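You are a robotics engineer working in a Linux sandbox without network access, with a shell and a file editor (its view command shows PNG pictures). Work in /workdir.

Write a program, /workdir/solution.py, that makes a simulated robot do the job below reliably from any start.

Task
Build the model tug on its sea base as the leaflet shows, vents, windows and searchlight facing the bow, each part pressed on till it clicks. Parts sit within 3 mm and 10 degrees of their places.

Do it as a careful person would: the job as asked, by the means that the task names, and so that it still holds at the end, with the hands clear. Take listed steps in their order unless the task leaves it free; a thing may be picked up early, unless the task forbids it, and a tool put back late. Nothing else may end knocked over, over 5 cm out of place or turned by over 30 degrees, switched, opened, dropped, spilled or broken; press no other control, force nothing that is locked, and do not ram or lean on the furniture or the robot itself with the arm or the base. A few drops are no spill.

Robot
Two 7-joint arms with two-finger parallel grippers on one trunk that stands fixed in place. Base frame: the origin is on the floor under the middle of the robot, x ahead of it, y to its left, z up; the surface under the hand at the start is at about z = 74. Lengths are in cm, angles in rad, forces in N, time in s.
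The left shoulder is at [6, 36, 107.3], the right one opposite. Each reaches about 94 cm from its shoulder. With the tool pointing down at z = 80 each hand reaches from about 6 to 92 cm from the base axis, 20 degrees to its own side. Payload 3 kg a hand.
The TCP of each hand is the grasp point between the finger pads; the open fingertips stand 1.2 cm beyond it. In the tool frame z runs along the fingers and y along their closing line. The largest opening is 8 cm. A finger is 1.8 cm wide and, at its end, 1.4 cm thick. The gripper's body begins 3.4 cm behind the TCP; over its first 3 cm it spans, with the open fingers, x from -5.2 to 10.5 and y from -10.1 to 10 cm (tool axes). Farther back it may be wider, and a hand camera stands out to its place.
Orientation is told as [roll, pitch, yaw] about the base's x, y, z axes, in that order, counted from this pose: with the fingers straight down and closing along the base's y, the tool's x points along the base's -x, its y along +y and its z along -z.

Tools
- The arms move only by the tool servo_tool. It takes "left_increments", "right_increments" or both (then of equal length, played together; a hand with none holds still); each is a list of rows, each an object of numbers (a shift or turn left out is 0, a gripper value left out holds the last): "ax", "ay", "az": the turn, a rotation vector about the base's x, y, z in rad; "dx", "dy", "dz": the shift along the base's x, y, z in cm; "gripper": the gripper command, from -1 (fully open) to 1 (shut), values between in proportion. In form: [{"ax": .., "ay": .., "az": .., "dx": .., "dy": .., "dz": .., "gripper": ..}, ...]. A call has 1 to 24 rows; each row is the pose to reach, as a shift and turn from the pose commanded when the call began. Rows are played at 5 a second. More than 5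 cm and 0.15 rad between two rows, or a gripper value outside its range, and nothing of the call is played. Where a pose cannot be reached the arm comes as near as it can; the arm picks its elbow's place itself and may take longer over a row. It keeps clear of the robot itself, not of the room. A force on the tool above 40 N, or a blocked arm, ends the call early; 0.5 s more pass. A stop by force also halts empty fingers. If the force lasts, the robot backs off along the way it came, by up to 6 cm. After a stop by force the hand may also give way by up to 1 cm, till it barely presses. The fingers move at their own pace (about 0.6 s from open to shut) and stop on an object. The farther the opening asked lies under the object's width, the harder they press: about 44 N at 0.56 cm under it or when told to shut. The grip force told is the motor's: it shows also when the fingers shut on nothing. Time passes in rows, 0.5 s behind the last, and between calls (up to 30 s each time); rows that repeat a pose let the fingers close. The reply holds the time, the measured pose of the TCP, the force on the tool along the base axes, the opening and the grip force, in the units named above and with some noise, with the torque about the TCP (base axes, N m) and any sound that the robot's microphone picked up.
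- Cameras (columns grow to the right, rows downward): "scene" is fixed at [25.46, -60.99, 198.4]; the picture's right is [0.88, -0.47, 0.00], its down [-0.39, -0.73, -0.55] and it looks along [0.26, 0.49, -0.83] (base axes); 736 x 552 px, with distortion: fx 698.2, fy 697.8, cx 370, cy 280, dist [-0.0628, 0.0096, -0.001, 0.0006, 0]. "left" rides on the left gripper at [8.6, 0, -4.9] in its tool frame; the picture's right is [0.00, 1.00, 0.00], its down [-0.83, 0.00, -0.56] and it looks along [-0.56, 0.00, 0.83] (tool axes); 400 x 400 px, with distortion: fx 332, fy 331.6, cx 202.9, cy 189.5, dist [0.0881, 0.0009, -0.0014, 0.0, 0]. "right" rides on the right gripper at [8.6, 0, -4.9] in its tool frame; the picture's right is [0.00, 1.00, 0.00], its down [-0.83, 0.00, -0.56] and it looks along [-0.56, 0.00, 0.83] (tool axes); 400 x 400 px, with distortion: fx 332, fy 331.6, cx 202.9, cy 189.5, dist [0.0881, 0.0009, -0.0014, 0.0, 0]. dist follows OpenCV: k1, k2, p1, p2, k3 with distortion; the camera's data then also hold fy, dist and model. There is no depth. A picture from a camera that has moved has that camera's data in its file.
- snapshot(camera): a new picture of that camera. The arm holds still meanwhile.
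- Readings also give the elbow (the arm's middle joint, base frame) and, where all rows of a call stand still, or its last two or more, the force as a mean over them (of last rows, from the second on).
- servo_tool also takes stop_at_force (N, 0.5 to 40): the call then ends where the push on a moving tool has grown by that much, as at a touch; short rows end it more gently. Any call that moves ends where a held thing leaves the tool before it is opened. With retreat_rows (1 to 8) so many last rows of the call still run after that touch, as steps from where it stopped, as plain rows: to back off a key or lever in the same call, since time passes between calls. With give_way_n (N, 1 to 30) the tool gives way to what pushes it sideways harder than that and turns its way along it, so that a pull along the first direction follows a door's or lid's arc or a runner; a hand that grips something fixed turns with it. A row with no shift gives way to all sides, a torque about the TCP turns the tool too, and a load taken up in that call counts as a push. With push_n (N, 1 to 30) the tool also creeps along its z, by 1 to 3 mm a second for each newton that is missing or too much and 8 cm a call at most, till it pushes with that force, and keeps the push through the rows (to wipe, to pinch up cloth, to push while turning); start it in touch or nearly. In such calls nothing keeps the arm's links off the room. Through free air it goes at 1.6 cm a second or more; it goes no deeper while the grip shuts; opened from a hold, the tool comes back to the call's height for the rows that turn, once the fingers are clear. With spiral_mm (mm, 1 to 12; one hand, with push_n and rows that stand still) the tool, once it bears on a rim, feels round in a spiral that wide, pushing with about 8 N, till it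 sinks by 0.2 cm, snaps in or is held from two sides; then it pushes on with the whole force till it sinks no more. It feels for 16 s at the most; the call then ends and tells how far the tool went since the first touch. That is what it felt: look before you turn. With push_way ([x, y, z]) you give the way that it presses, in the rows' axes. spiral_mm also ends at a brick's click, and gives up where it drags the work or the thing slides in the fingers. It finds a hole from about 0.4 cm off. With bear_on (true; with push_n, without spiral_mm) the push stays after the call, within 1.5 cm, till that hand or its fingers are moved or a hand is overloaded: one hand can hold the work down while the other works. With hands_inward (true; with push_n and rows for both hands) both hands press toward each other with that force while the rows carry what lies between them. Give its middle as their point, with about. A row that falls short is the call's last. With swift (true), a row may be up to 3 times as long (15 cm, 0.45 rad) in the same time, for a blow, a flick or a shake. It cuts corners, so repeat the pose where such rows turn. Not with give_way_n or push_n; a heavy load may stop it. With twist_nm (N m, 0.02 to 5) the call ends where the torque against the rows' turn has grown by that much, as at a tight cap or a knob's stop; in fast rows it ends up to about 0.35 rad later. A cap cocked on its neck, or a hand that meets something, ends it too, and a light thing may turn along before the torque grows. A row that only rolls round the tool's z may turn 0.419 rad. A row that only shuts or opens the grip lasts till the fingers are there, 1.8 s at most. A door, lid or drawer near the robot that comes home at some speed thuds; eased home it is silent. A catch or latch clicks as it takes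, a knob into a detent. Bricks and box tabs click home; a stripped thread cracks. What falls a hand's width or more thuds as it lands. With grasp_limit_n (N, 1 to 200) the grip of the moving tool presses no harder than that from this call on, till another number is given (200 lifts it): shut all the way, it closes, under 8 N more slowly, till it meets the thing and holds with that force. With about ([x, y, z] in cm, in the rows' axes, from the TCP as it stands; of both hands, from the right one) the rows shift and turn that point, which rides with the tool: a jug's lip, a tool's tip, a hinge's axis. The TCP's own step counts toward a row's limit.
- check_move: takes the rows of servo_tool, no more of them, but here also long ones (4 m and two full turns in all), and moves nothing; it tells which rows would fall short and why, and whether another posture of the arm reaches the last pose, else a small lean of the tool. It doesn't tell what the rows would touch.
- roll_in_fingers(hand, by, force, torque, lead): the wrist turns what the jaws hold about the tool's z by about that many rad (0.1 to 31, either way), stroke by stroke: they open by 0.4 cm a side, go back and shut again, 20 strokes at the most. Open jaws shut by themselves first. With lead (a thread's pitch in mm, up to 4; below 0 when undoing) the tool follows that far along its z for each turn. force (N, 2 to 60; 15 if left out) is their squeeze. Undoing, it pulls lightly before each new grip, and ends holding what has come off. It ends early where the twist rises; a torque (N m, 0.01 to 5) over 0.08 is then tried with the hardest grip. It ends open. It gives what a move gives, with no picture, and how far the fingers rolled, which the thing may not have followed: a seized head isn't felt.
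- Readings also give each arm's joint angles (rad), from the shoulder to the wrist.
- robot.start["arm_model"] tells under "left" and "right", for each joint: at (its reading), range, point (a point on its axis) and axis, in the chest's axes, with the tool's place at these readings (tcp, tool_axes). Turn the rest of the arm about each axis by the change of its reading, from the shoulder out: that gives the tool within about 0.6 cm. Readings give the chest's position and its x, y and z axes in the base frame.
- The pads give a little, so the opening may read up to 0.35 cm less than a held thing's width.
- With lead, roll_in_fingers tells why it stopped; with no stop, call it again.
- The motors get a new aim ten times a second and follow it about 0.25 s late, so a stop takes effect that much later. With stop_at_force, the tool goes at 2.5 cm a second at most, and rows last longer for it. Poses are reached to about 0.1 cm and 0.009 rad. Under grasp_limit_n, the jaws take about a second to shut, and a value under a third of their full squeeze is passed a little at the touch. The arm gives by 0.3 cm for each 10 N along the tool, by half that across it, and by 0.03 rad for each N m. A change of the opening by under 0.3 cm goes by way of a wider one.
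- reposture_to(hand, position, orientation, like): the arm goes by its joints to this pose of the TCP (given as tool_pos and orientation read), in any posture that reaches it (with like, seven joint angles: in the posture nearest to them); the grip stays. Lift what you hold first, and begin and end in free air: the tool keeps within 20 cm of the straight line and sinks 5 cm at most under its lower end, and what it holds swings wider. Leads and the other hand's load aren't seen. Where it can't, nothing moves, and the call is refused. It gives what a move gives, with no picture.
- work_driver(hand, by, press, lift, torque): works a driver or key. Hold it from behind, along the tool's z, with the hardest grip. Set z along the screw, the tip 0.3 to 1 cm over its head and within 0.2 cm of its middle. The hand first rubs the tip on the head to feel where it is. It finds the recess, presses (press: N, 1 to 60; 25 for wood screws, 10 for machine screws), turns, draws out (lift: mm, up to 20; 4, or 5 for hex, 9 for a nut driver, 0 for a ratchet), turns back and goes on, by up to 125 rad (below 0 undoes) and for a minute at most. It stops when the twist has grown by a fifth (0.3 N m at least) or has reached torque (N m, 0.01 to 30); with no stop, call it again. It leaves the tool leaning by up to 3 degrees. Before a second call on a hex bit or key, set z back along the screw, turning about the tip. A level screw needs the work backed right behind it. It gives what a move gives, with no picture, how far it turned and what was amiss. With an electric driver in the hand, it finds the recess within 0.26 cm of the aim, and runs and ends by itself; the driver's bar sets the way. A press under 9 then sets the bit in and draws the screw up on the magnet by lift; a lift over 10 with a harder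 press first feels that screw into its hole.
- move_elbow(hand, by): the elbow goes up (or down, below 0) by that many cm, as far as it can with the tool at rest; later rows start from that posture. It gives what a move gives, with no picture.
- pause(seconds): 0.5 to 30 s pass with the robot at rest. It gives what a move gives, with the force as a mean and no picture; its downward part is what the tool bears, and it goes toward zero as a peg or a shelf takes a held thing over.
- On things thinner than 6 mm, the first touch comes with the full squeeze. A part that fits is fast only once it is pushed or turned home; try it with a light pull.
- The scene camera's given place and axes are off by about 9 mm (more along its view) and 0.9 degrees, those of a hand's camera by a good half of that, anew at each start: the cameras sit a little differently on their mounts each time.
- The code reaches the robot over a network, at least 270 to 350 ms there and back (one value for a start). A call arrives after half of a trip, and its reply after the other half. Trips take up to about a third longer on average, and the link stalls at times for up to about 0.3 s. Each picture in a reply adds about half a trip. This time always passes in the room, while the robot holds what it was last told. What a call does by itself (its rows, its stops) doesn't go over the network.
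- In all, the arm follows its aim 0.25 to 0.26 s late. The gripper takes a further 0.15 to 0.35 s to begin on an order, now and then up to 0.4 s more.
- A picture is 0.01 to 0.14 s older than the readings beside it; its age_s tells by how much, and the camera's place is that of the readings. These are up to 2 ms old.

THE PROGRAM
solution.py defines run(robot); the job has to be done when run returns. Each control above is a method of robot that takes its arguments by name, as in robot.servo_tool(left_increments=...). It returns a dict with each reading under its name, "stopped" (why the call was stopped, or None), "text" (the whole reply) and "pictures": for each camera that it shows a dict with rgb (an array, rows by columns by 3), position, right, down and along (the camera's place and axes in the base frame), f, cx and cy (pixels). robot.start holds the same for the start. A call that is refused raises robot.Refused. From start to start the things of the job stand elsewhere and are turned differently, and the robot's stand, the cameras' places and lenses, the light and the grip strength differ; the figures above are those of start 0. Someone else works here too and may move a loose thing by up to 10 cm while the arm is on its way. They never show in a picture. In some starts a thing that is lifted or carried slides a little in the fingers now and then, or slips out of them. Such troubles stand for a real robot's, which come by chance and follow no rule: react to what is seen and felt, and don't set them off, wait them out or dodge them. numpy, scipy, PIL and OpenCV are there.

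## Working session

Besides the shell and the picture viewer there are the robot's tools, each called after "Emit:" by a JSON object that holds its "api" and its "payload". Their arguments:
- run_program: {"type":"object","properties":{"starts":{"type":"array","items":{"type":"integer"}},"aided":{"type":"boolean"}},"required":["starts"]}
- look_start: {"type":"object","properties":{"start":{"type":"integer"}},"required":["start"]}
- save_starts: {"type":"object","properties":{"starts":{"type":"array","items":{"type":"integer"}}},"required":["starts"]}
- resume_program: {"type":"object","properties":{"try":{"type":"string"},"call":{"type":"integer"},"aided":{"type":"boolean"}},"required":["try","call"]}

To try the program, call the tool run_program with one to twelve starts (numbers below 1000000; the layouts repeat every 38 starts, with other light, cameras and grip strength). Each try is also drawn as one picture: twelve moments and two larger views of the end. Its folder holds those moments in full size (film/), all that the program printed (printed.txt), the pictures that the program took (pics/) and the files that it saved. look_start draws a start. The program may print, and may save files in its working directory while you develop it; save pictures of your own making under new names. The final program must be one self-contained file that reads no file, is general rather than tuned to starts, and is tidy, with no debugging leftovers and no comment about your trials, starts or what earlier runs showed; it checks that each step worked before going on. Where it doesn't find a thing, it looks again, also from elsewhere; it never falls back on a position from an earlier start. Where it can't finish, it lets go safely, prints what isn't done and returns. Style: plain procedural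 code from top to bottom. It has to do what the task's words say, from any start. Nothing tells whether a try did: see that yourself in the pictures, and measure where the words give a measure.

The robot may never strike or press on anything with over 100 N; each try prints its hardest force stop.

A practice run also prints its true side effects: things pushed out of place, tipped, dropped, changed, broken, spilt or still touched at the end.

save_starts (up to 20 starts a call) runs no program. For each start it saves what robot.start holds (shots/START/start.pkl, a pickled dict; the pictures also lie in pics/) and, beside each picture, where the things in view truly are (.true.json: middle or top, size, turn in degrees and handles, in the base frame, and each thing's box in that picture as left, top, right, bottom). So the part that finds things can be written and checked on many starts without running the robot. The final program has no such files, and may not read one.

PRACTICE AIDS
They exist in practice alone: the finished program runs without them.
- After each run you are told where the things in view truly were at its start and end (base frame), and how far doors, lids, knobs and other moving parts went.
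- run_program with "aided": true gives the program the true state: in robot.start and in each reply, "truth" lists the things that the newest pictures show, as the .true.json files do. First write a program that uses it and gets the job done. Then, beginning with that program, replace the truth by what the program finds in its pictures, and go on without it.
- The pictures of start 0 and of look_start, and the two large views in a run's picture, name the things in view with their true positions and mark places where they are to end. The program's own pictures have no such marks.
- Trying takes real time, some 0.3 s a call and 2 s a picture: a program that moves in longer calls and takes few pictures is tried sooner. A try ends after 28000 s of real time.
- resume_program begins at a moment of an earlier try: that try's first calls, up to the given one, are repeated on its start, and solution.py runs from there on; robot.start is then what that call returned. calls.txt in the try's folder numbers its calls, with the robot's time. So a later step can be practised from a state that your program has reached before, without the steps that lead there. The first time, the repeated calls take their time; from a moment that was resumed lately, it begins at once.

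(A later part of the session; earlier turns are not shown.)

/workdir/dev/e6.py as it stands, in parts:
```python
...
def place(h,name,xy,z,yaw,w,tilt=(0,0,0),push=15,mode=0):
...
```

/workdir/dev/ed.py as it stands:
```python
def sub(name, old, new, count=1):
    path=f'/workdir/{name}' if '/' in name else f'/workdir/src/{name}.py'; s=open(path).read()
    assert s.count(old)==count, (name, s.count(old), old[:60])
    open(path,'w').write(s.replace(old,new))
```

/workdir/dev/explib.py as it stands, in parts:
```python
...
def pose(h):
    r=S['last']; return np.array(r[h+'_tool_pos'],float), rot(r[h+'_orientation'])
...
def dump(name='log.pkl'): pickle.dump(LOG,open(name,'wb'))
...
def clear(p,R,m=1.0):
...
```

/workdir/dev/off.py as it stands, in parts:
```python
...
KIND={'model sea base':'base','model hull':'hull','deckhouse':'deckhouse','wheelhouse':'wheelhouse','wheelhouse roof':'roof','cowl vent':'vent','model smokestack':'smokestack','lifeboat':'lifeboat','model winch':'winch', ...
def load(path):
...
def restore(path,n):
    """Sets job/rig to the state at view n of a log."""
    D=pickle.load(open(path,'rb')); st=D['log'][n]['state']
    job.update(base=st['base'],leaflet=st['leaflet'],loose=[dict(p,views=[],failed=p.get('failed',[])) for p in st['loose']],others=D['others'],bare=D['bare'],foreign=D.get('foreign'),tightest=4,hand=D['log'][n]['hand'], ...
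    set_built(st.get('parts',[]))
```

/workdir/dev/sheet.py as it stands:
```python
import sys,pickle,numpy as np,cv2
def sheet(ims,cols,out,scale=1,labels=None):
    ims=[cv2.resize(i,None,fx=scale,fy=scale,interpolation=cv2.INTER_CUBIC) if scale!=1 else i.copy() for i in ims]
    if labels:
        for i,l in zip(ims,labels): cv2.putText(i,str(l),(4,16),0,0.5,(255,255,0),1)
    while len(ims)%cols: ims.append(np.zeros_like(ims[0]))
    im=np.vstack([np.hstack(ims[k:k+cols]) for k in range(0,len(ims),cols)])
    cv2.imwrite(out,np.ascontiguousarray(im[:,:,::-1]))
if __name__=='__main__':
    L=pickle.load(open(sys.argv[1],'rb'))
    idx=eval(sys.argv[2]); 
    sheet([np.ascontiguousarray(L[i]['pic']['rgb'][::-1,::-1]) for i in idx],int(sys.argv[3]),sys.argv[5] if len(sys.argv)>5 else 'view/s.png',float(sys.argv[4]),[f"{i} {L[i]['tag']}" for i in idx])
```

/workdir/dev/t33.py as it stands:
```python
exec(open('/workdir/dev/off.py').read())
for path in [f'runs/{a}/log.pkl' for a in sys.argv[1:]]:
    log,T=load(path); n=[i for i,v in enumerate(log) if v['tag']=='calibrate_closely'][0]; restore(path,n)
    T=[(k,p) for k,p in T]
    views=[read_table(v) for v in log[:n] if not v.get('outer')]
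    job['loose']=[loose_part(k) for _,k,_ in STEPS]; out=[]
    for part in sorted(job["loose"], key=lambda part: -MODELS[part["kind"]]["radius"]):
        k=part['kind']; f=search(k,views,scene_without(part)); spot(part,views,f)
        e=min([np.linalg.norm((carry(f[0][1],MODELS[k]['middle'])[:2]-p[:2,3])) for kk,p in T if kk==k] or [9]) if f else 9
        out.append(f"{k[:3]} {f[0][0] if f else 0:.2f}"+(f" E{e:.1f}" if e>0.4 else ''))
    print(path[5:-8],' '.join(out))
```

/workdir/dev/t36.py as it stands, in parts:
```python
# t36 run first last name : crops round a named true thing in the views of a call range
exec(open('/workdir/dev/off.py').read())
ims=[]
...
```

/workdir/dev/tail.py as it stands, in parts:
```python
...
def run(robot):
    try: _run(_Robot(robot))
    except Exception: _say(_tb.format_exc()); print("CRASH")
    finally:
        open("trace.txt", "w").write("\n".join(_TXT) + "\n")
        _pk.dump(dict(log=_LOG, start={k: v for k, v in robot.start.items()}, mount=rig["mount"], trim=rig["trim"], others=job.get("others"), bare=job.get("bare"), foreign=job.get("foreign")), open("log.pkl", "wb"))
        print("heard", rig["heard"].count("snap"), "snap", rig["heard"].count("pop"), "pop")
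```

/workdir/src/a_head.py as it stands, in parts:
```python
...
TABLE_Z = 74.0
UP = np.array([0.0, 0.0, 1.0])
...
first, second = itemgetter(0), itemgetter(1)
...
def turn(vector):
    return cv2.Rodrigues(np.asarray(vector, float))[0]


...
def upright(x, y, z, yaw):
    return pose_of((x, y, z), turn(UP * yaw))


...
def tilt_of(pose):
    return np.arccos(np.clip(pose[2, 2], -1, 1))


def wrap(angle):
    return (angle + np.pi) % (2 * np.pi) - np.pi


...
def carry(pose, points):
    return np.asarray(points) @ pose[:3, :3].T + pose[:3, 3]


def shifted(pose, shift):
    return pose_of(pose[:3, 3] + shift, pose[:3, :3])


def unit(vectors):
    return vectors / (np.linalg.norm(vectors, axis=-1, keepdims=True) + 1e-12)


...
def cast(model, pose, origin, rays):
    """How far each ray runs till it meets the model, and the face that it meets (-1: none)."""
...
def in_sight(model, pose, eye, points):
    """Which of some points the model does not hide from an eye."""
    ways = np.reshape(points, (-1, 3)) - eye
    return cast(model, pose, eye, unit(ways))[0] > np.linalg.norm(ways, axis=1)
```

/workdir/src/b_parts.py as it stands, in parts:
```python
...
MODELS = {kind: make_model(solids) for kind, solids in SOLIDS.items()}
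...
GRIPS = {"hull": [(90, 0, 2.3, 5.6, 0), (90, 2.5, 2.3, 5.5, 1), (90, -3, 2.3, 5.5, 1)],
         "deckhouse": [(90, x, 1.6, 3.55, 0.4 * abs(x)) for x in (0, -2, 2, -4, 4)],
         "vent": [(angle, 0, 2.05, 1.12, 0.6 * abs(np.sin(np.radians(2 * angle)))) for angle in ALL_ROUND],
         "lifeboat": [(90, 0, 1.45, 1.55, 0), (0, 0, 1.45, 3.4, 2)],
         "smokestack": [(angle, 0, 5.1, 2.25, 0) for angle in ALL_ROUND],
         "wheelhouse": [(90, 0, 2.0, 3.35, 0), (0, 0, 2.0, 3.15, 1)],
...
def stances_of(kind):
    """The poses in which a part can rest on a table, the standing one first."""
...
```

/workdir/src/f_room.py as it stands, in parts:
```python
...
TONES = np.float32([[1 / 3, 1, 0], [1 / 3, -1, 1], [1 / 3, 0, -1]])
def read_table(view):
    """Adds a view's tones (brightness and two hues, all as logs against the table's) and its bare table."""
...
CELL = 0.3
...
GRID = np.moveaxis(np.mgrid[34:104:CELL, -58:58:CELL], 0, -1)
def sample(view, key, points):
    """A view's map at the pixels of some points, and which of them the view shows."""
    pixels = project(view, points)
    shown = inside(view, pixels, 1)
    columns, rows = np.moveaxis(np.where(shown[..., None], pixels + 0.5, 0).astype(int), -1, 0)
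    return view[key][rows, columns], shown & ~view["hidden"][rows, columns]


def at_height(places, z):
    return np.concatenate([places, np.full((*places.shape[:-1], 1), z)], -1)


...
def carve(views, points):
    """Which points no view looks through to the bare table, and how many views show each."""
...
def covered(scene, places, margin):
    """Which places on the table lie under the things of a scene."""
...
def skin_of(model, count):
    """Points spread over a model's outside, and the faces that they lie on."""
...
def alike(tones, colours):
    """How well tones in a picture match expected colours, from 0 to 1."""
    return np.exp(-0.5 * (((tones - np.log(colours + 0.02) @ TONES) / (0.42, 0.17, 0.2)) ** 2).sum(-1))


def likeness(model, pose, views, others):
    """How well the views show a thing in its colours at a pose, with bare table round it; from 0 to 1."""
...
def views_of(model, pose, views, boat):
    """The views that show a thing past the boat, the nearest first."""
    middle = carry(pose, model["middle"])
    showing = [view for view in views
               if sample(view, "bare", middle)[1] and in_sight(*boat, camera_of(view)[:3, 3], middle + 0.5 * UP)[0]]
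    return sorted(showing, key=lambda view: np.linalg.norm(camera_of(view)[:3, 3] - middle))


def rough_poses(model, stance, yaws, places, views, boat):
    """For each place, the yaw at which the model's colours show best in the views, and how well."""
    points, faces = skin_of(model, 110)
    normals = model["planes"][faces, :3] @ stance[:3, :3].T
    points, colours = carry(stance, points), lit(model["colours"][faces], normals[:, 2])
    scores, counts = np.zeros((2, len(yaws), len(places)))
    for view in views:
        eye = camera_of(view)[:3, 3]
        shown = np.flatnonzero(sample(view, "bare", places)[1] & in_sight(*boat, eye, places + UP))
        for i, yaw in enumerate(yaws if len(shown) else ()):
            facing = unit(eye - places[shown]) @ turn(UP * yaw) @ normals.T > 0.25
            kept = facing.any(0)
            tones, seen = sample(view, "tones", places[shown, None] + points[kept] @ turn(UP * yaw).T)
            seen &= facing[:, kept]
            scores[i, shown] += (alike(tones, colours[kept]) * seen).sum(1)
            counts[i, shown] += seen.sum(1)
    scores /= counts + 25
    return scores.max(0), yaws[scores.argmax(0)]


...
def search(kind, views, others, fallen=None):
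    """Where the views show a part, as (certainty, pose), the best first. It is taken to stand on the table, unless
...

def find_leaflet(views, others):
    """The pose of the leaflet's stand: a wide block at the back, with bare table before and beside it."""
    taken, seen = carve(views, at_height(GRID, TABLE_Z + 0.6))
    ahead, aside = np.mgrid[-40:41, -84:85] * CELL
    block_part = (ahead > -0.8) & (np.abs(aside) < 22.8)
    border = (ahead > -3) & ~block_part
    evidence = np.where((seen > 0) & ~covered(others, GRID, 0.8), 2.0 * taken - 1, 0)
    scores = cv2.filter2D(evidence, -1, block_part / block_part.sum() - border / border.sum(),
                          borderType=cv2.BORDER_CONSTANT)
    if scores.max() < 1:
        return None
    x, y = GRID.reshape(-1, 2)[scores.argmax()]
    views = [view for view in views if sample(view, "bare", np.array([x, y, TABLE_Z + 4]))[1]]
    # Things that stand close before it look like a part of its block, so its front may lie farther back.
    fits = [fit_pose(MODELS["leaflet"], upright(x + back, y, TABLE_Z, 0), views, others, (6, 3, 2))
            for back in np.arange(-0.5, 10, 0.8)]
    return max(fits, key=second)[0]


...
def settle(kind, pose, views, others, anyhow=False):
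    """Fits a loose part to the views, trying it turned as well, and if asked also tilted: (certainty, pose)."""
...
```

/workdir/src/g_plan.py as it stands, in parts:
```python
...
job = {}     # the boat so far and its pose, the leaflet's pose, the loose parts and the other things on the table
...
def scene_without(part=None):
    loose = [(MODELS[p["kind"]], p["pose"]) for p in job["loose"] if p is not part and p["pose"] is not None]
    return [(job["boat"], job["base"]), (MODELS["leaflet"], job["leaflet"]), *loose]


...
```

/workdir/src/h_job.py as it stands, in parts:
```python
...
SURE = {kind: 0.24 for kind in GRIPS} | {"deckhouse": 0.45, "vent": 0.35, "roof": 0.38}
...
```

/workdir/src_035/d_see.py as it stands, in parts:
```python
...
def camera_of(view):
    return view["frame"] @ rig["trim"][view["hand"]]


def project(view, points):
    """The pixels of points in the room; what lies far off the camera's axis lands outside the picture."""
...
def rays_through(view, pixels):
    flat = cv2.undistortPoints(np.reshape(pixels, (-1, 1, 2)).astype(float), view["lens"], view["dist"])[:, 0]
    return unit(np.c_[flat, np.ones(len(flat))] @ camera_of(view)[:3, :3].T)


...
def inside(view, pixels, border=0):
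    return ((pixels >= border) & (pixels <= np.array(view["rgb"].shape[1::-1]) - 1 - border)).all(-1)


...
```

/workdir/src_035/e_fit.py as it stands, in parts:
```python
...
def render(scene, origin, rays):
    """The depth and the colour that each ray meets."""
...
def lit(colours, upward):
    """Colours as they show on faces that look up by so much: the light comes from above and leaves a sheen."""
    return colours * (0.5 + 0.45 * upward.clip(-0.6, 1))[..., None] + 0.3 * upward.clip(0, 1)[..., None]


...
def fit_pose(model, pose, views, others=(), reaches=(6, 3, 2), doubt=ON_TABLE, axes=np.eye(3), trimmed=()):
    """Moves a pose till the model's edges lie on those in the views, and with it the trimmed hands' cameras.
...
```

View /workdir/view/a.png

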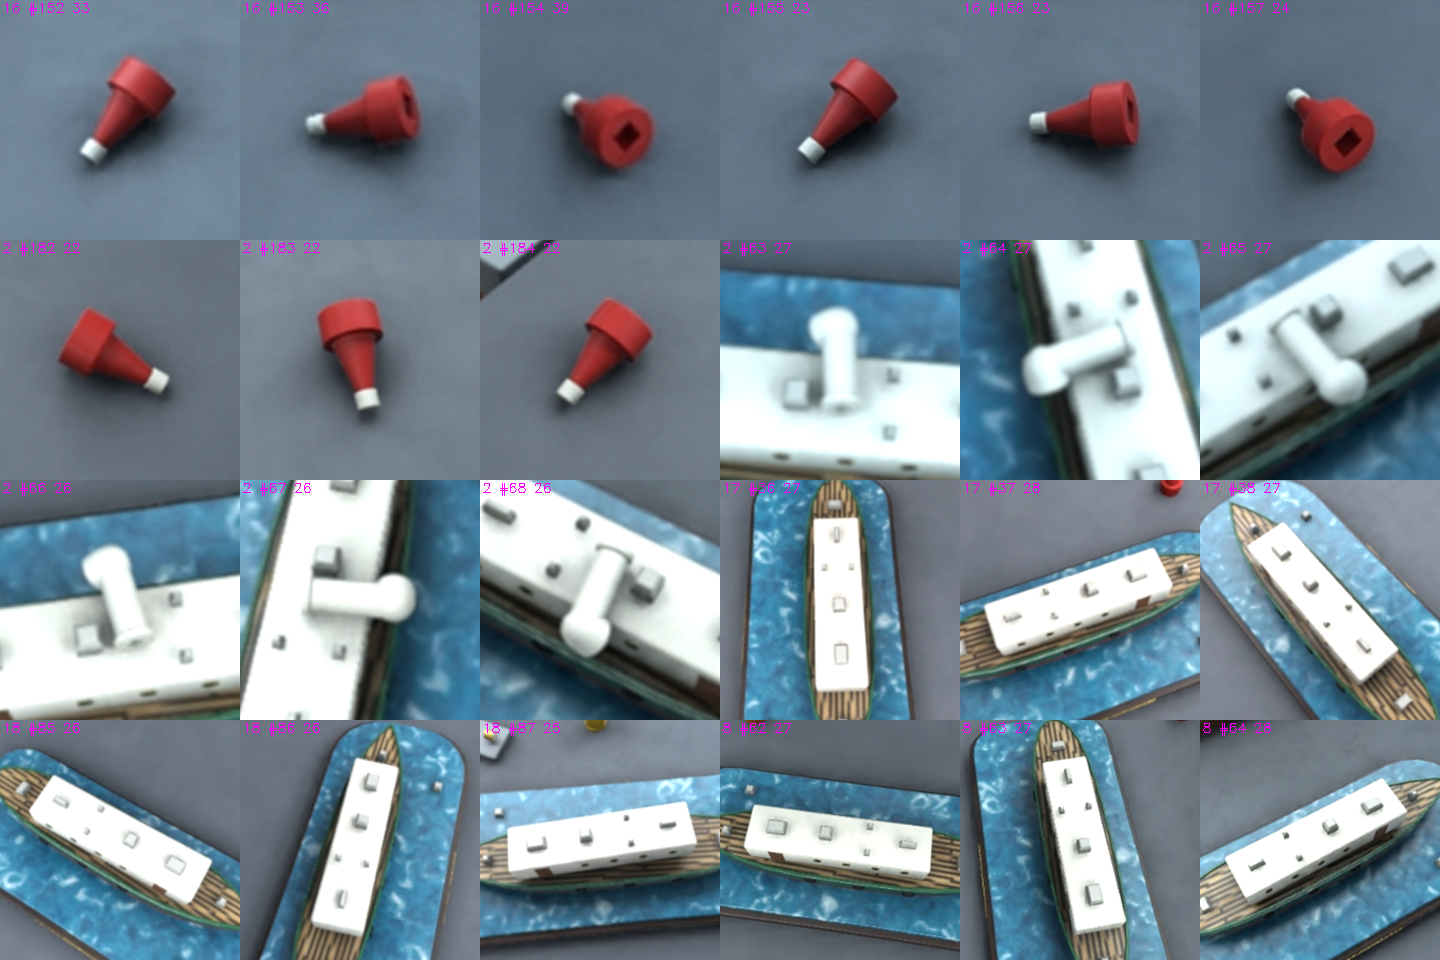

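```bash
cd /workdir
cat > dev/t37.py <<'E'
# collects every search of some runs into dev/cases.pkl: (run, kind, view numbers, truth)
exec(open('/workdir/dev/off.py').read())
import re
cases=[]
for path in sorted(p for r in sys.argv[1:] for p in glob.glob(f'runs/{r}_start*/log.pkl')):
    log,T=load(path); prev=None; seek_no=0
    for line in open(path.replace('log.pkl','trace.txt')):
        w=line.split()
        if len(w)>3 and w[2]=='seek' and w[3]!='->': prev=int(w[0]); seek_no+=1; k=0
        if len(w)>4 and w[2]=='search' and prev is not None:
            ns=[n for n,v in enumerate(log) if prev<v['call']<=int(w[0])]; prev=int(w[0])
            if not ns: continue
            ts=[t for n in ns for t in log[n]['truth'] or [] if KIND.get(t['name'])==w[4]]
            st=log[ns[0]]['state']; known=[carry(p['pose'],MODELS[w[4]]['middle']) for p in st['loose'] if p['kind']==w[4] and p['pose'] is not None]+[carry(st['base']@p,MODELS[w[4]]['middle']) for kk,p in st['parts'] if kk==w[4]]
            ts=[t for t in ts if all(np.linalg.norm(c-t['centre'])>1 for c in known)]
            d=np.mean([np.linalg.norm(camera_of(log[n])[:3,3]-ts[-1]['centre']) for n in ns]) if ts else 0
            cases.append(dict(path=path,kind=w[4],ns=ns,truth=ts[-1] if ts else None,tag=log[ns[0]]['tag'],seek=seek_no,k=k,old=' '.join(w[5:8]),dist=d)); k+=1
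pickle.dump(cases,open('dev/cases.pkl','wb')); print(len(cases),sum(c['truth'] is not None for c in cases))
E
OPENBLAS_NUM_THREADS=1 python3 dev/t37.py 037
cat > dev/t38.py <<'E'
exec(open('/workdir/dev/off.py').read())
cases=pickle.load(open('dev/cases.pkl','rb'))
for i,c in enumerate(cases):
    t=c['truth']
    if t is None: continue
    o=c['old'].replace('[',' ').replace(']t',' ').split()
    ok=len(o)>4 and np.linalg.norm(np.array(o[1:3],float)-t['centre'][:2])<MODELS[c['kind']]['radius']+1 and abs(float(o[4])-t['tilt'])<12 and float(o[0])>SURE[c['kind']]*(1 if c['dist']<29 else 0.4)
    if not ok and c['k']<2: print(i,c['path'][14:-8],c['kind'],c['tag'],len(c['ns']),f"d{c['dist']:.0f}",t['centre'],t['tilt'],'|',c['old'])
E
OPENBLAS_NUM_THREADS=1 python3 dev/t38.py
```

```text
243 239
0 1 vent look_down_on 6 d37 [60.1, -20.3, 74.7] 91 | 0.85[ 62. -21.
1 1 vent look_round 3 d23 [60.1, -20.3, 74.7] 91 | 0.66[ 62. -21.
2 1 vent look_round 3 d36 [63.9, -20.4, 74.7] 91 | 0.85[ 66. -21.
3 1 vent look_round 3 d22 [63.9, -20.4, 74.7] 91 | 0.79[ 66. -21.
10 1 winch look_round 3 d36 [63.1, -14.0, 75.0] 0 | 0.52[ 63. -14.
11 1 winch look_round 3 d22 [63.1, -14.0, 75.0] 0 | 0.49[ 63. -14.
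18 11 lifeboat look_round 3 d37 [47.5, -17.1, 74.6] 0 | 0.48[ 48. -17.
19 11 lifeboat look_round 3 d23 [47.5, -17.1, 74.6] 0 | 0.52[ 48. -17.
20 11 smokestack look_round 3 d111 [-0.4, -37.5, 1.2] 91 | 
27 15 vent look_round 3 d57 [81.6, -19.1, 74.7] 91 | 0.43[ 82. -21.
28 15 vent look_round 3 d23 [81.6, -19.1, 74.7] 91 | 0.68[ 82. -21.
29 15 vent look_round 3 d40 [81.2, -19.4, 74.7] 90 | 0.58[ 81. -21.
30 15 vent look_round 3 d23 [81.2, -19.4, 74.7] 90 | 0.64[ 81. -21.
31 15 vent look_round 3 d40 [82.1, -19.8, 74.7] 91 | 0.57[ 82. -22.
32 15 vent look_round 3 d23 [82.1, -19.8, 74.7] 91 | 0.69[ 82. -22.
33 15 vent look_round 3 d37 [82.1, -25.6, 74.7] 91 | 0.56[ 82. -28.
34 15 vent look_round 3 d23 [82.1, -25.6, 74.7] 91 | 0.62[ 82. -28.
39 15 lifeboat look_round 3 d37 [56.0, -23.7, 74.6] 0 | 0.47[ 56. -24.
40 15 lifeboat look_round 3 d22 [56.0, -23.7, 74.6] 0 | 0.57[ 56. -24.
41 15 smokestack look_round 3 d38 [58.0, -9.7, 75.2] 91 | 0.43[ 56. -12.
42 15 smokestack look_round 3 d24 [58.0, -9.7, 75.2] 91 | 0.45[ 56. -12.
43 15 smokestack look_round 3 d34 [54.4, -14.8, 76.9] 0 | 0.49[ 54. -15.
44 15 smokestack look_round 3 d24 [54.4, -14.8, 76.9] 0 | 0.55[ 54. -15.
47 15 wheelhouse look_round 3 d36 [48.2, -10.0, 75.5] 0 | 0.61[ 48. -10.
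48 15 wheelhouse look_round 3 d23 [48.2, -10.0, 75.5] 0 | 0.66[ 48. -10.
49 15 mast look_round 3 d38 [89.8, -24.4, 74.6] 93 | 0.60[ 87. -20.
50 15 mast look_round 3 d26 [89.8, -24.4, 74.6] 93 | 0.63[ 87. -20.
51 15 mast look_round 3 d37 [87.9, -21.1, 74.6] 93 | 0.59[ 85. -17.
52 15 mast look_round 3 d26 [87.9, -21.1, 74.6] 93 | 0.58[ 85. -17.
53 15 mast look_round 3 d37 [81.5, -21.4, 74.6] 93 | 0.64[ 79. -17.
54 15 mast look_round 3 d26 [81.5, -21.4, 74.6] 93 | 0.62[ 79. -17.
55 15 mast look_round 3 d37 [55.1, -14.8, 74.6] 93 | 0.61[ 50. -15.
56 15 mast look_round 3 d26 [55.1, -14.8, 74.6] 93 | 0.65[ 50. -15.
57 15 mast look_round 3 d34 [53.0, -14.8, 78.8] 0 | 0.45[ 53. -15.
58 15 mast look_round 3 d26 [53.0, -14.8, 78.8] 0 | 0.47[ 53. -15.
63 16 vent look_down_on 6 d46 [75.1, -22.5, 74.7] 91 | 0.41[65. 10. 80.]t91
64 16 vent look_round 3 d47 [75.1, -22.5, 74.7] 91 | 0.57[81. 25. 75.]t91
72 16 vent look_round 3 d36 [69.6, -14.9, 74.7] 91 | 0.83[ 71. -16.
73 16 vent look_round 3 d22 [69.6, -14.9, 74.7] 91 | 0.78[ 71. -16.
76 16 vent look_round 3 d35 [70.4, -17.4, 75.9] 0 | 0.88[ 70. -18.
77 16 vent look_round 3 d22 [70.4, -17.4, 75.9] 0 | 0.84[ 70. -18.
78 16 mast look_down_on 6 d35 [59.8, -12.2, 78.8] 0 | 0.39[ 60. -12.
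79 16 mast look_round 3 d26 [59.8, -12.2, 78.8] 0 | 0.60[ 60. -12.
80 16 buoy look_round 3 d36 [45.3, -7.5, 74.9] 106 | 0.11[46. -8. 74.]t0
81 16 buoy look_round 3 d23 [45.3, -7.5, 74.9] 106 | 0.07[46. -8. 74.]t4
87 17 deckhouse look_down_on 6 d27 [52.1, 9.3, 81.1] 0 | 0.12[ 63. -14.
88 17 deckhouse look_round 3 d31 [52.1, 9.3, 81.1] 0 | 0.38[94. 47. 76.]t90
110 18 deckhouse look_down_on 6 d26 [50.9, 13.0, 81.5] 5 | 0.39[51. 13. 82.]t157
111 18 deckhouse look_round 3 d27 [50.9, 13.0, 81.5] 5 | 0.67[74. 31. 81.]t88
133 19 smokestack look_round 3 d36 [60.2, -32.7, 75.2] 91 | 0.39[ 60. -36.
134 19 smokestack look_round 3 d23 [60.2, -32.7, 75.2] 91 | 0.39[ 60. -36.
135 19 smokestack look_round 3 d34 [59.8, -10.0, 76.9] 0 | 0.52[ 60. -10.
136 19 smokestack look_round 3 d23 [59.8, -10.0, 76.9] 0 | 0.56[ 60. -10.
139 19 smokestack look_round 3 d34 [61.2, -10.5, 76.9] 0 | 0.50[ 61. -10.
140 19 smokestack look_round 3 d23 [61.2, -10.5, 76.9] 0 | 0.57[ 61. -11.
147 19 smokestack look_round 3 d35 [62.7, -10.1, 76.9] 0 | 0.50[ 63. -10.
148 19 smokestack look_round 3 d24 [62.7, -10.1, 76.9] 0 | 0.58[ 63. -10.
155 2 vent look_down_on 6 d26 [62.0, -1.7, 82.2] 94 | 0.34[65. -1. 80.]t91
156 2 vent look_round 3 d20 [62.0, -1.7, 82.2] 94 | 0.38[ 77. -14.
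172 2 smokestack look_round 3 d36 [61.6, -15.5, 79.3] 0 | 0.48[ 62. -15.
173 2 smokestack look_round 3 d24 [61.6, -15.5, 79.3] 0 | 0.52[ 62. -15.
174 2 buoy look_round 3 d31 [38.3, 28.6, 74.9] 106 | 0.12[40. 27. 78.]t180
175 2 buoy look_round 3 d22 [38.3, 28.6, 74.9] 106 | 0.09[39. 29. 74.]t2
183 5 vent look_round 3 d22 [56.5, 0.4, 77.1] 91 | 0.68[ 85. -22.
188 5 vent look_down_on 6 d32 [58.0, -0.9, 77.1] 90 | 0.53[72. 30. 74.]t0
189 5 vent look_round 3 d36 [58.0, -0.9, 77.1] 90 | 0.42[89. -8. 75.]t90
193 5 vent look_round 3 d37 [53.5, -22.2, 74.7] 91 | 0.60[ 54. -24.
194 5 vent look_round 3 d23 [53.5, -22.2, 74.7] 91 | 0.59[ 54. -24.
195 5 vent look_round 3 d36 [53.0, -15.1, 75.9] 0 | 0.69[ 53. -15.
196 5 vent look_round 3 d23 [53.0, -15.1, 75.9] 0 | 0.73[ 53. -15.
197 5 vent look_round 3 d36 [65.9, -13.7, 74.7] 91 | 0.61[ 65. -12.
198 5 vent look_round 3 d23 [65.9, -13.7, 74.7] 91 | 0.64[ 65. -12.
199 5 vent look_round 3 d35 [66.0, -13.9, 74.7] 90 | 0.67[ 65. -12.
200 5 vent look_round 3 d23 [66.0, -13.9, 74.7] 90 | 0.62[ 65. -12.
201 5 vent look_round 3 d37 [66.1, -13.9, 74.7] 90 | 0.64[ 65. -12.
202 5 vent look_round 3 d23 [66.1, -13.9, 74.7] 90 | 0.60[ 65. -12.
203 5 vent look_round 3 d37 [66.2, -14.0, 74.7] 91 | 0.61[ 65. -13.
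204 5 vent look_round 3 d23 [66.2, -14.0, 74.7] 91 | 0.61[ 65. -12.
205 5 vent look_round 3 d37 [66.4, -14.2, 74.7] 90 | 0.62[ 65. -13.
206 5 vent look_round 3 d23 [66.4, -14.2, 74.7] 90 | 0.62[ 65. -13.
207 5 vent look_round 3 d37 [66.5, -14.2, 74.7] 90 | 0.63[ 65. -13.
208 5 vent look_round 3 d23 [66.5, -14.2, 74.7] 90 | 0.63[ 65. -13.
209 5 vent look_round 3 d35 [66.5, -14.2, 74.7] 90 | 0.67[ 65. -13.
210 5 vent look_round 3 d23 [66.5, -14.2, 74.7] 90 | 0.64[ 65. -13.
211 5 vent look_round 3 d35 [66.5, -14.3, 74.7] 90 | 0.71[ 65. -13.
212 5 vent look_round 3 d23 [66.5, -14.3, 74.7] 90 | 0.62[ 65. -13.
213 5 vent look_round 3 d35 [66.6, -14.3, 74.7] 90 | 0.69[ 65. -13.
214 5 vent look_round 3 d23 [66.6, -14.3, 74.7] 90 | 0.64[ 65. -13.
215 5 vent look_round 3 d37 [66.6, -14.4, 74.7] 90 | 0.62[ 65. -13.
216 5 vent look_round 3 d23 [66.6, -14.4, 74.7] 90 | 0.64[ 65. -13.
217 5 vent look_round 3 d37 [67.2, -14.9, 74.7] 91 | 0.69[67. 43. 75.]t91
218 5 vent look_round 3 d61 [67.2, -14.9, 74.7] 91 | 0.69[66. 26. 75.]t90
225 8 deckhouse look_down_on 6 d28 [68.8, 5.8, 81.1] 0 | 0.19[84. 26. 76.]t90
226 8 deckhouse look_round 3 d29 [68.8, 5.8, 81.1] 0 | 0.43[79. 40. 77.]t141
```

```bash
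cd /workdir && cat >> dev/off.py <<'E'

_LOGS={}
def case(c):
    """Restores a collected search: (part, views, others)."""
    if c['path'] not in _LOGS: _LOGS.clear(); _LOGS[c['path']]=load(c['path'])[0]; [read_table(v) for v in _LOGS[c['path']][:12]]
    log=_LOGS[c['path']]; restore(c['path'],c['ns'][0])
    part=[p for p in job['loose'] if p['kind']==c['kind'] and p['pose'] is None][0]
    return part,[read_table(log[n]) for n in c['ns']],scene_without(part)
def P(kind,c,p): return f"{c:.2f}{carry(p,MODELS[kind]['middle']).round(1)}t{np.degrees(tilt_of(p)):.0f}".replace('  ',' ').replace('[ ','[')
E
cat > dev/t39.py <<'E'
exec(open('/workdir/dev/off.py').read())
cases=pickle.load(open('dev/cases.pkl','rb'))
for k in GRIPS: print(k,[int(np.degrees(tilt_of(s))) for s in stances_of(k)],end=' ')
print()
c=cases[81]; part,views,others=case(c); kind=c['kind']; model=MODELS[kind]
places=at_height(GRID[np.linalg.norm(GRID-c['truth']['centre'][:2],axis=2)<2.5],74)
for st in stances_of(kind):
    s,y=rough_poses(model,st,np.arange(0,6.28,0.42),places,views,others[0]); k=s.argmax(); p=upright(*places[k],y[k])@st
    print(P(kind,s[k],p),y[k],'->',P(kind,*settle(kind,p,views,others,True)))
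taken=carve(views, at_height(GRID, TABLE_Z + 0.6))[0]
i=np.unravel_index(np.linalg.norm(GRID-c['truth']['centre'][:2],axis=2).argmin(),taken.shape)
print(taken[i[0]-10:i[0]+10:2,i[1]-10:i[1]+10].astype(int)); print(job['foreign'][i])
E
OPENBLAS_NUM_THREADS=1 python3 dev/t39.py
```

```text
hull [0, 85, 162, 162, 85] deckhouse [0, 90, 156, 90, 156, 89, 90] vent [0, 90, 90, 90, 90, 90, 90] lifeboat [0, 85, 179] smokestack [0, 91, 179] wheelhouse [0, 89, 154, 89, 159, 159, 90, 89, 154] roof [0, 149, 143, 143, 90, 89, 89, 89] mast [0, 82, 93] winch [0, 89, 99, 179] buoy [0, 106, 179] 
0.25[46.3 -8.2 75.9]t0 2.1 -> 0.08[45.9 -8.5 76.2]t4
0.26[46.7 -8.6 74.9]t106 0.84 -> 0.05[46.3 -8.4 74.9]t106
0.23[45.1 -8.8 75.9]t180 0.0 -> 0.03[45.5 -9. 75.9]t180
[[0 0 0 0 0 0 0 0 0 0 0 0 0 0 0 0 0 0 0 0]
 [0 0 0 0 0 0 0 0 0 0 0 0 0 0 0 0 0 0 0 0]
 [0 0 0 0 0 1 1 1 1 1 1 1 1 1 1 0 0 0 0 0]
 [0 0 0 0 1 1 1 1 1 1 1 1 1 1 1 1 1 0 0 0]
 [0 0 0 1 1 1 1 1 1 1 1 1 1 1 1 1 1 0 0 0]
 [0 0 1 1 1 1 1 1 1 1 1 1 1 1 1 0 0 0 0 0]
 [0 0 1 1 1 1 1 1 1 1 1 1 1 0 0 0 0 0 0 0]
 [0 0 0 0 1 1 1 1 1 1 1 1 0 0 0 0 0 0 0 0]
 [0 0 0 0 0 1 1 1 1 1 1 0 0 0 0 0 0 0 0 0]
 [0 0 0 0 0 0 0 0 0 0 0 0 0 0 0 0 0 0 0 0]]
False
```

```bash
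cd /workdir && cat > dev/t40.py <<'E'
exec(open('/workdir/dev/off.py').read())
cases=pickle.load(open('dev/cases.pkl','rb'))
def stats(kind,pose,views,others):
    model=MODELS[kind]; R=[]
    for view in views:
        o=project(view,carry(pose,model['corners'])); lo,hi=o.min(0),o.max(0)
        px=np.mgrid[lo[0]:hi[0]:60j,lo[1]:hi[1]:60j].reshape(2,-1).T.round().astype(int); px=px[inside(view,px)]
        eye,rays=camera_of(view)[:3,3],rays_through(view,px); d,f=cast(model,pose,eye,rays); k=(f>=0)&(d<render(others,eye,rays)[0])
        up=model['planes'][f[k],:3]@pose[2,:3]; col=model['colours'][f[k]]
        R.append(np.c_[col[:,0]+col[:,1]*10,up,view['tones'][px[k,1],px[k,0]],np.log(lit(col,up)+0.02)@TONES])
    R=np.vstack(R)
    for cid in np.unique(R[:,0]):
        out=[]
        for a,b in ((-1,0.25),(0.25,0.7),(0.7,1.1)):
            m=(R[:,0]==cid)&(R[:,1]>a)&(R[:,1]<=b)
            if m.sum()>0.04*len(R): out.append(f"up{b}: {np.median(R[m,2:5],0).round(2)} exp {np.median(R[m,5:],0).round(2)}")
        if out: print(kind[:5],f"{cid:.1f}",' | '.join(out).replace('  ',' '))
for i in (81,175,134,136,50,19,11,3,48):
    c=cases[i]; part,views,others=case(c); kind=c['kind']; model=MODELS[kind]; t=c['truth']; best=(0,None)
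    for st in stances_of(kind):
        if abs(np.degrees(tilt_of(st))-t['tilt'])<6:
            for yaw in np.arange(0,6.28,0.3):
                p=upright(0,0,74,yaw)@st; p=shifted(p,(*(np.array(t['centre'])-carry(p,model['middle']))[:2],0))
                p,sh=fit_pose(model,p,views,others,(8,4,2)); best=max(best,(sh*likeness(model,p,views,others),p,sh),key=first)
    print('#',i,P(kind,*best[:2]),round(best[2],2)); stats(kind,best[1],views,others)
E
OPENBLAS_NUM_THREADS=1 python3 dev/t40.py
```

```text
# 81 0.23[45.4 -7.6 74.9]t106 0.86
buoy 7.1 up0.25: [-1.25 1.03 0.03] exp [-0.92 1.01 0.12] | up0.7: [-0.69 1.23 0.09] exp [-0.54 0.9  0.1 ] | up1.1: [-0.36 1.14 0.1 ] exp [-0.03 0.8  0.08]
# 175 0.25[38.3 28.6 74.9]t106 0.88
buoy 7.1 up0.25: [-1.  0.99 0.07] exp [-0.99 1.01 0.12] | up0.7: [-0.6  1.11 0.1 ] exp [-0.26 0.84 0.09] | up1.1: [-0.36 1.11 0.1 ] exp [-0.03 0.8  0.08]
buoy 21.0 up1.1: [0.5 0.07 0.11] exp [0.69 0.04 0.09]
# 134 0.39[60.3 -32.7 75.2]t91 0.8
smoke 3.9 up0.25: [-1.29 -0.01 -0. ] exp [-1.65 0.  0. ] | up0.7: [-1.46 -0.01 0.01] exp [-0.77 0.  0. ] | up1.1: [-0.52 0.02 0.04] exp [-0.46 0.  0. ]
smoke 7.1 up1.1: [-0.02 0.7  0.27] exp [0.03 0.79 0.08]
smoke 17.2 up0.25: [-0.72 0.24 0.98] exp [-0.51 0.27 1.05] | up0.7: [-0.39 0.26 1.13] exp [0.1 0.24 0.85] | up1.1: [0.26 0.23 0.85] exp [0.35 0.23 0.8 ]
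# 136 0.57[59.9 -10.  76.9]t0 0.96
smoke 3.9 up0.25: [-1.43 -0.03 0.01] exp [-1.63 0.  0. ] | up1.1: [-0.26 0.02 0.04] exp [-0.43 0.  0. ]
smoke 7.1 up0.25: [-0.77 0.75 0.51] exp [-0.92 1.02 0.13]
smoke 17.2 up0.25: [-0.53 0.25 1.03] exp [-0.51 0.27 1.06]
# 50 0.63[89.8 -24.4 74.6]t93 0.83
mast 10.5 up0.25: [-0.79 0.32 0.35] exp [-0.76 0.33 0.41] | up0.7: [-0.38 0.33 0.38] exp [-0.19 0.28 0.32] | up1.1: [0.06 0.27 0.27] exp [0.17 0.26 0.29]
# 19 0.53[47.6 -17.1 74.7]t0 0.98
lifeb 11.9 up0.25: [-1.1  0.6  0.62] exp [-0.76 0.62 0.65] | up1.1: [0.33 0.46 0.42] exp [0.25 0.51 0.47]
lifeb 21.0 up1.1: [0.6 0.21 0.18] exp [0.74 0.04 0.09]
# 11 0.50[63.1 -14.1 75. ]t0 0.88
winch 3.9 up0.25: [-1.48 -0.07 -0.01] exp [-1.63 0.  0. ] | up1.1: [-0.92 0.01 0.05] exp [-0.43 0.  0. ]
winch 16.6 up0.7: [-0.28 0.19 0.43] exp [0.18 0.17 0.48] | up1.1: [0.24 0.2 0.45] exp [0.42 0.16 0.45]
# 3 0.79[63.9 -20.5 74.7]t90 0.9
vent 21.0 up0.25: [-0.27 0.03 0.09] exp [0.02 0.05 0.11] | up0.7: [0.21 0.05 0.1 ] exp [0.32 0.05 0.1 ] | up1.1: [0.66 0.06 0.1 ] exp [0.71 0.04 0.09]
# 48 0.67[48.2 -10.  75.6]t0 0.94
wheel 8.3 up0.25: [-0.99 0.42 0.33] exp [-0.95 0.41 0.34] | up1.1: [0.  0.32 0.22] exp [0.03 0.31 0.23]
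```

```bash
cd /workdir && cat > /tmp/e3.py <<'E'
exec(open('/workdir/dev/ed.py').read())
def cut(name, start, end, new):
    path=f'/workdir/src/{name}.py'; s=open(path).read(); i=s.index(start); j=s.index(end,i)
    open(path,'w').write(s[:i]+new+s[j:])
sub('e_fit','+ 0.3 * upward.clip(0, 1)[..., None]','+ 0.3 * upward.clip(0, 1)[..., None] ** 3')
sub('f_room','''    return np.exp(-0.5 * (((tones - np.log(colours + 0.02) @ TONES) / (0.42, 0.17, 0.2)) ** 2).sum(-1))
''','''    expected = np.log(colours + 0.02) @ TONES
    spread = np.maximum((0.42, 0.17, 0.2), np.abs(expected) * (0, 0.4, 0.3))
    return np.exp(-0.5 * (((tones - expected) / spread) ** 2).sum(-1))
''')
cut('f_room','def rough_poses','def find_leaflet','''def colour_scores(model, stance, yaws, places, views, boat):
    """How well the views show the model's colours, for each yaw and each place. Pixels may come with weights."""
    points, faces = skin_of(model, 110)
    normals = model["planes"][faces, :3] @ stance[:3, :3].T
    points, colours = carry(stance, points), lit(model["colours"][faces], normals[:, 2])
    scores, counts = np.zeros((2, len(yaws), len(places)))
    for view in views:
        eye = camera_of(view)[:3, 3]
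        shown = np.flatnonzero(sample(view, "bare", places)[1] & in_sight(*boat, eye, places + UP))
        for i, yaw in enumerate(yaws if len(shown) else ()):
            facing = unit(eye - places[shown]) @ turn(UP * yaw) @ normals.T > 0.25
            kept = facing.any(0)
            tones, seen = sample(view, "tones", places[shown, None] + points[kept] @ turn(UP * yaw).T)
            seen &= facing[:, kept]
            scores[i, shown] += (alike(tones[..., :3], colours[kept]) * tones[..., 3:].prod(-1) * seen).sum(1)
            counts[i, shown] += seen.sum(1)
    return scores / (counts + 25)


def rough_poses(model, stance, places, weights, views, boat, count, apart):
    """Up to so many (score, pose) in a stance, at the places where the model's colours show best. Two of them differ
    by a distance or a turn, as apart gives them."""
    corners, found = carry(stance, model["corners"]), []
    yaws = np.arange(0, 2 * np.pi, min(1.6 / np.ptp(corners[corners[:, 2] < 4, :2], axis=0).max(), 0.8))
    kept = np.argsort(-colour_scores(model, stance, yaws[::4], places, views, boat).max(0) * weights)[:120]
    places = places[kept]
    scores = colour_scores(model, stance, yaws, places, views, boat) * weights[kept]
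    while len(found) < count and scores.max(initial=0) > 0.08:
        i, k = np.unravel_index(scores.argmax(), scores.shape)
        found.append((scores[i, k], upright(*places[k], yaws[i]) @ stance))
        scores[np.outer(np.abs(wrap(yaws - yaws[i])) < apart[1],
                        np.linalg.norm(places - places[k], axis=1) < apart[0])] = 0
    return found


def swung(model, pose, yaw, shift=(0, 0)):
    """A thing's pose once it is turned about its middle and shifted along the table."""
    middle = carry(pose, model["middle"])
    return upright(*middle + (*shift, 0), yaw) @ shifted(pose, -middle)


# A poor fit is tried again from these turns and shifts.
JOLTS = [(0.4, (0.4, 0.4)), (0.4, (-0.4, -0.4)), (-0.4, (0.4, -0.4)), (-0.4, (-0.4, 0.4))]


def best_fits(kind, poses, views, others, anyhow=False):
    """Fits a part from some rough poses: (certainty, pose), the best first."""
    found = sorted((settle(kind, pose, views, others, anyhow) for pose in poses), key=first)
    for certainty, pose in found[-2:]:
        if 0.08 < certainty < 0.35:
            found += [settle(kind, swung(MODELS[kind], pose, *jolt), views, others, anyhow) for jolt in JOLTS]
    return sorted(found, key=first, reverse=True)


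def search_standing(kind, views, others):
    """Where the views show a part that stands by itself on the table. The first of the other things is the boat."""
    model = MODELS[kind]
    taken = carve(views, at_height(GRID, TABLE_Z + 0.6))[0] & ~covered(others, GRID, 0.8)
    size = np.ptp(model["corners"][model["corners"][:, 2] < 4], axis=0)
    radius = int((np.hypot(*size[:2]) / 2 + 1.8) / CELL)
    ring = cv2.circle(np.zeros((2 * radius + 1, 2 * radius + 1)), (radius, radius), radius, 1)
    alone = 1 - cv2.filter2D(taken.astype(float), -1, ring / ring.sum())
    depth = cv2.distanceTransform(taken.astype(np.uint8), cv2.DIST_L2, 3) * CELL
    likely = (depth > 0.3 * min(*size[:2], model["high"][2])) & (alone > 0.55)
    if size[:2].min() > 3:
        likely[::2], likely[:, ::2] = False, False
    found = rough_poses(model, np.eye(4), at_height(GRID[likely], TABLE_Z), alone[likely], views, others[0], 4, (2, 4))
    return best_fits(kind, [pose for _, pose in found], views, others)


def weighted(view, scene):
    """A view in which each pixel's tones come with a weight: the less like the known scene, the more it counts."""
    rows, columns = view["bare"].shape
    pixels = np.mgrid[0:rows:2, 0:columns:2][::-1].reshape(2, -1).T
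    colours = render(scene, camera_of(view)[:3, 3], rays_through(view, pixels + 0.5))[1]
    known = alike(cv2.resize(view["tones"], None, fx=0.5, fy=0.5), colours.reshape(rows // 2, -1, 3))
    return dict(view, tones=np.dstack([view["tones"], cv2.resize(1 - 0.75 * known, (columns, rows))]))


def search_fallen(kind, views, others, region, foreign, hints):
    """Where in a region of the grid the views show a part, however it lies on the table or the boat. Among foreign
    things it is sought only standing. The hinted poses are tried too."""
    model, boat, found = MODELS[kind], others[0], []
    places, foreign, eye = at_height(GRID[region], TABLE_Z), foreign[region], boat[1][:3, 3] + 1e4 * UP
    places[:, 2] = np.maximum(TABLE_Z, eye[2] - cast(*boat, eye, unit(places - eye))[0])
    shades = np.vstack([lit(np.unique(model["colours"], axis=0), np.array(upward)) for upward in (0, 0.6, 1)])
    marked, presence, count = [weighted(view, others) for view in views], 0, 0
    for view in marked:
        tones, shown = sample(view, "tones", places + 0.6 * UP)
        eye = camera_of(view)[:3, 3]
        shown &= in_sight(*boat, eye, places + 0.6 * UP) & (np.linalg.norm(places - eye, axis=1) < 55)
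        presence, count = presence + shown * tones[:, 3] * alike(tones[:, None, :3], shades).max(1), count + shown
    presence *= (count > 1) * (1 - 0.3 * foreign) / (count + 0.5)
    likely = np.argsort(-presence)[:int(400 * model["radius"])][::1 + int(model["radius"] / 3)]
    for stance in stances_of(kind):
        kept = likely[(presence[likely] > 0.1) & ~(foreign[likely] & (tilt_of(stance) > 0))]
        found += rough_poses(model, stance, places[kept], np.ones(len(kept)), marked, boat, 8, (1.0, 0.7))
    for k, (score, pose) in enumerate(sorted(found, key=first, reverse=True)[:30]):
        pose, share = fit_pose(model, pose, views_of(model, pose, views, boat)[:3], others, (10, 5, 2))
        found[k] = (score * share, pose)
    return best_fits(kind, [pose for _, pose in sorted(found[:30], key=first)[-4:]] + hints, views, others, True)


''')
E
python3 /tmp/e3.py && python3 - <<'E'
exec(open('/workdir/dev/ed.py').read())
sub('dev/t33.py',"f=search(k,","f=search_standing(k,")
E
cat > dev/t41.py <<'E'
exec(open('/workdir/dev/off.py').read())
cases=pickle.load(open('dev/cases.pkl','rb'))
ids=eval(sys.argv[1]); verbose=len(sys.argv)>2; res=[]
for i in ids:
    c=cases[i]; t=c['truth']
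    if t is None or t['centre'][2]<70: continue
    part,views,others=case(c); kind=c['kind']; model=MODELS[kind]; t0=time.time()
    close=c['tag']=='look_round' and c['dist']<21+1.2*model['radius']+4
    region=np.linalg.norm(GRID-t['centre'][:2]-(0.7,-0.6),axis=2)<5 if close else np.ones(GRID.shape[:2],bool)
    shown=sum(bool(sample(v,'bare',np.array(t['centre']))[1]) and np.linalg.norm(camera_of(v)[:3,3]-t['centre'])<55 for v in views)
    if shown<2: continue
    f=search_fallen(kind,views,others,region,job['foreign']&(GRID[...,0]>43),[])
    good=[np.linalg.norm(carry(p,model['middle'])-t['centre'])<0.4 and abs(np.degrees(tilt_of(p))-t['tilt'])<8 for _,p in f]
    res.append(f"{i}{kind[:2]}{'c' if close else ''} {f[0][0] if f else 0:.2f}")
    if verbose or not (f and good[0] and f[0][0]>SURE[kind]): print(i,kind,'close' if close else c['tag'],t['centre'],t['tilt'],'|',' '.join(P(kind,*e)+'*'*int(g) for e,g in zip(f[:2],good)),'rank',good.index(True) if True in good else None,f"{time.time()-t0:.0f}s",flush=True)
print(len(res),'cases')
E
export OPENBLAS_NUM_THREADS=1; python3 dev/t41.py "[80,81,174,175,155,156,87,110,111,225]" v & python3 dev/t41.py "[0,1,10,11,18,19,41,42,47,48,49,50,57,58]" v > /tmp/o2; wait; cat /tmp/o2
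```

```text
80 buoy look_round [45.3, -7.5, 74.9] 106 | 0.50[45.4 -7.6 74.9]t106* 0.49[45.4 -7.6 74.9]t106* rank 0 13s
81 buoy close [45.3, -7.5, 74.9] 106 | 0.47[45.4 -7.6 74.9]t106* 0.21[46.8 -8.3 74.9]t106 rank 0 8s
175 buoy close [38.3, 28.6, 74.9] 106 | 0.54[38.3 28.6 74.9]t106* 0.17[40.3 28.2 74.9]t106 rank 0 7s
155 vent look_down_on [62.0, -1.7, 82.2] 94 | 0.29[62.6 -1.6 82. ]t82 0.29[62.1 -1.8 82.3]t91* rank 1 75s
156 vent close [62.0, -1.7, 82.2] 94 | 0.44[62. -1.7 82.3]t90* 0.34[61.9 -1.7 82.3]t91* rank 0 32s
87 deckhouse look_down_on [52.1, 9.3, 81.1] 0 | 0.65[52.1 9.3 80.9]t0* 0.54[52.  9.4 80.3]t175 rank 0 50s
110 deckhouse look_down_on [50.9, 13.0, 81.5] 5 | 0.52[50.8 12.9 80.7]t172 0.52[50.8 12.9 80.7]t172 rank None 48s
111 deckhouse close [50.9, 13.0, 81.5] 5 | 0.59[50.9 13. 81.5]t6* 0.37[50.9 12.9 80.5]t177 rank 0 23s
225 deckhouse look_down_on [68.8, 5.8, 81.1] 0 | 0.67[68.9 5.8 80.9]t0* 0.46[69.3 5.9 81. ]t157 rank 0 42s
9 cases
0 vent look_down_on [60.1, -20.3, 74.7] 91 | 0.86[60.1 -20.4 74.7]t90* 0.85[60.1 -20.4 74.7]t90* rank 0 31s
1 vent close [60.1, -20.3, 74.7] 91 | 0.69[60.1 -20.4 74.7]t90* 0.69[60.1 -20.4 74.7]t90* rank 0 20s
10 winch look_round [63.1, -14.0, 75.0] 0 | 0.52[63.1 -14.1 75. ]t0* 0.52[63.1 -14.1 75. ]t0* rank 0 27s
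11 winch close [63.1, -14.0, 75.0] 0 | 0.51[63.1 -14.1 75. ]t0* 0.50[63.1 -14.1 75. ]t0* rank 0 23s
18 lifeboat look_round [47.5, -17.1, 74.6] 0 | 0.50[47.6 -17.1 74.7]t0* 0.50[47.6 -17.1 74.7]t0* rank 0 9s
19 lifeboat close [47.5, -17.1, 74.6] 0 | 0.54[47.6 -17.1 74.7]t0* 0.54[47.6 -17.1 74.7]t0* rank 0 6s
41 smokestack look_round [58.0, -9.7, 75.2] 91 | 0.51[58. -9.6 75.2]t91* 0.51[58. -9.6 75.2]t91* rank 0 10s
42 smokestack close [58.0, -9.7, 75.2] 91 | 0.54[58. -9.7 75.2]t91* 0.53[58. -9.7 75.2]t91* rank 0 7s
47 wheelhouse look_round [48.2, -10.0, 75.5] 0 | 0.61[48.2 -10.  75.6]t0* 0.61[48.2 -10.  75.6]t0* rank 0 16s
48 wheelhouse close [48.2, -10.0, 75.5] 0 | 0.67[48.2 -10.  75.6]t0* 0.67[48.2 -10.  75.6]t0* rank 0 13s
49 mast look_round [89.8, -24.4, 74.6] 93 | 0.57[89.7 -24.4 74.6]t93* 0.57[89.7 -24.4 74.6]t93* rank 0 10s
50 mast close [89.8, -24.4, 74.6] 93 | 0.62[89.8 -24.4 74.6]t93* 0.62[89.8 -24.4 74.6]t93* rank 0 6s
57 mast look_round [53.0, -14.8, 78.8] 0 | 0.54[53. -14.8 78.9]t0* 0.54[53. -14.8 78.9]t0* rank 0 11s
58 mast close [53.0, -14.8, 78.8] 0 | 0.53[53. -14.8 78.9]t0* 0.53[53. -14.8 78.9]t0* rank 0 6s
14 cases
```

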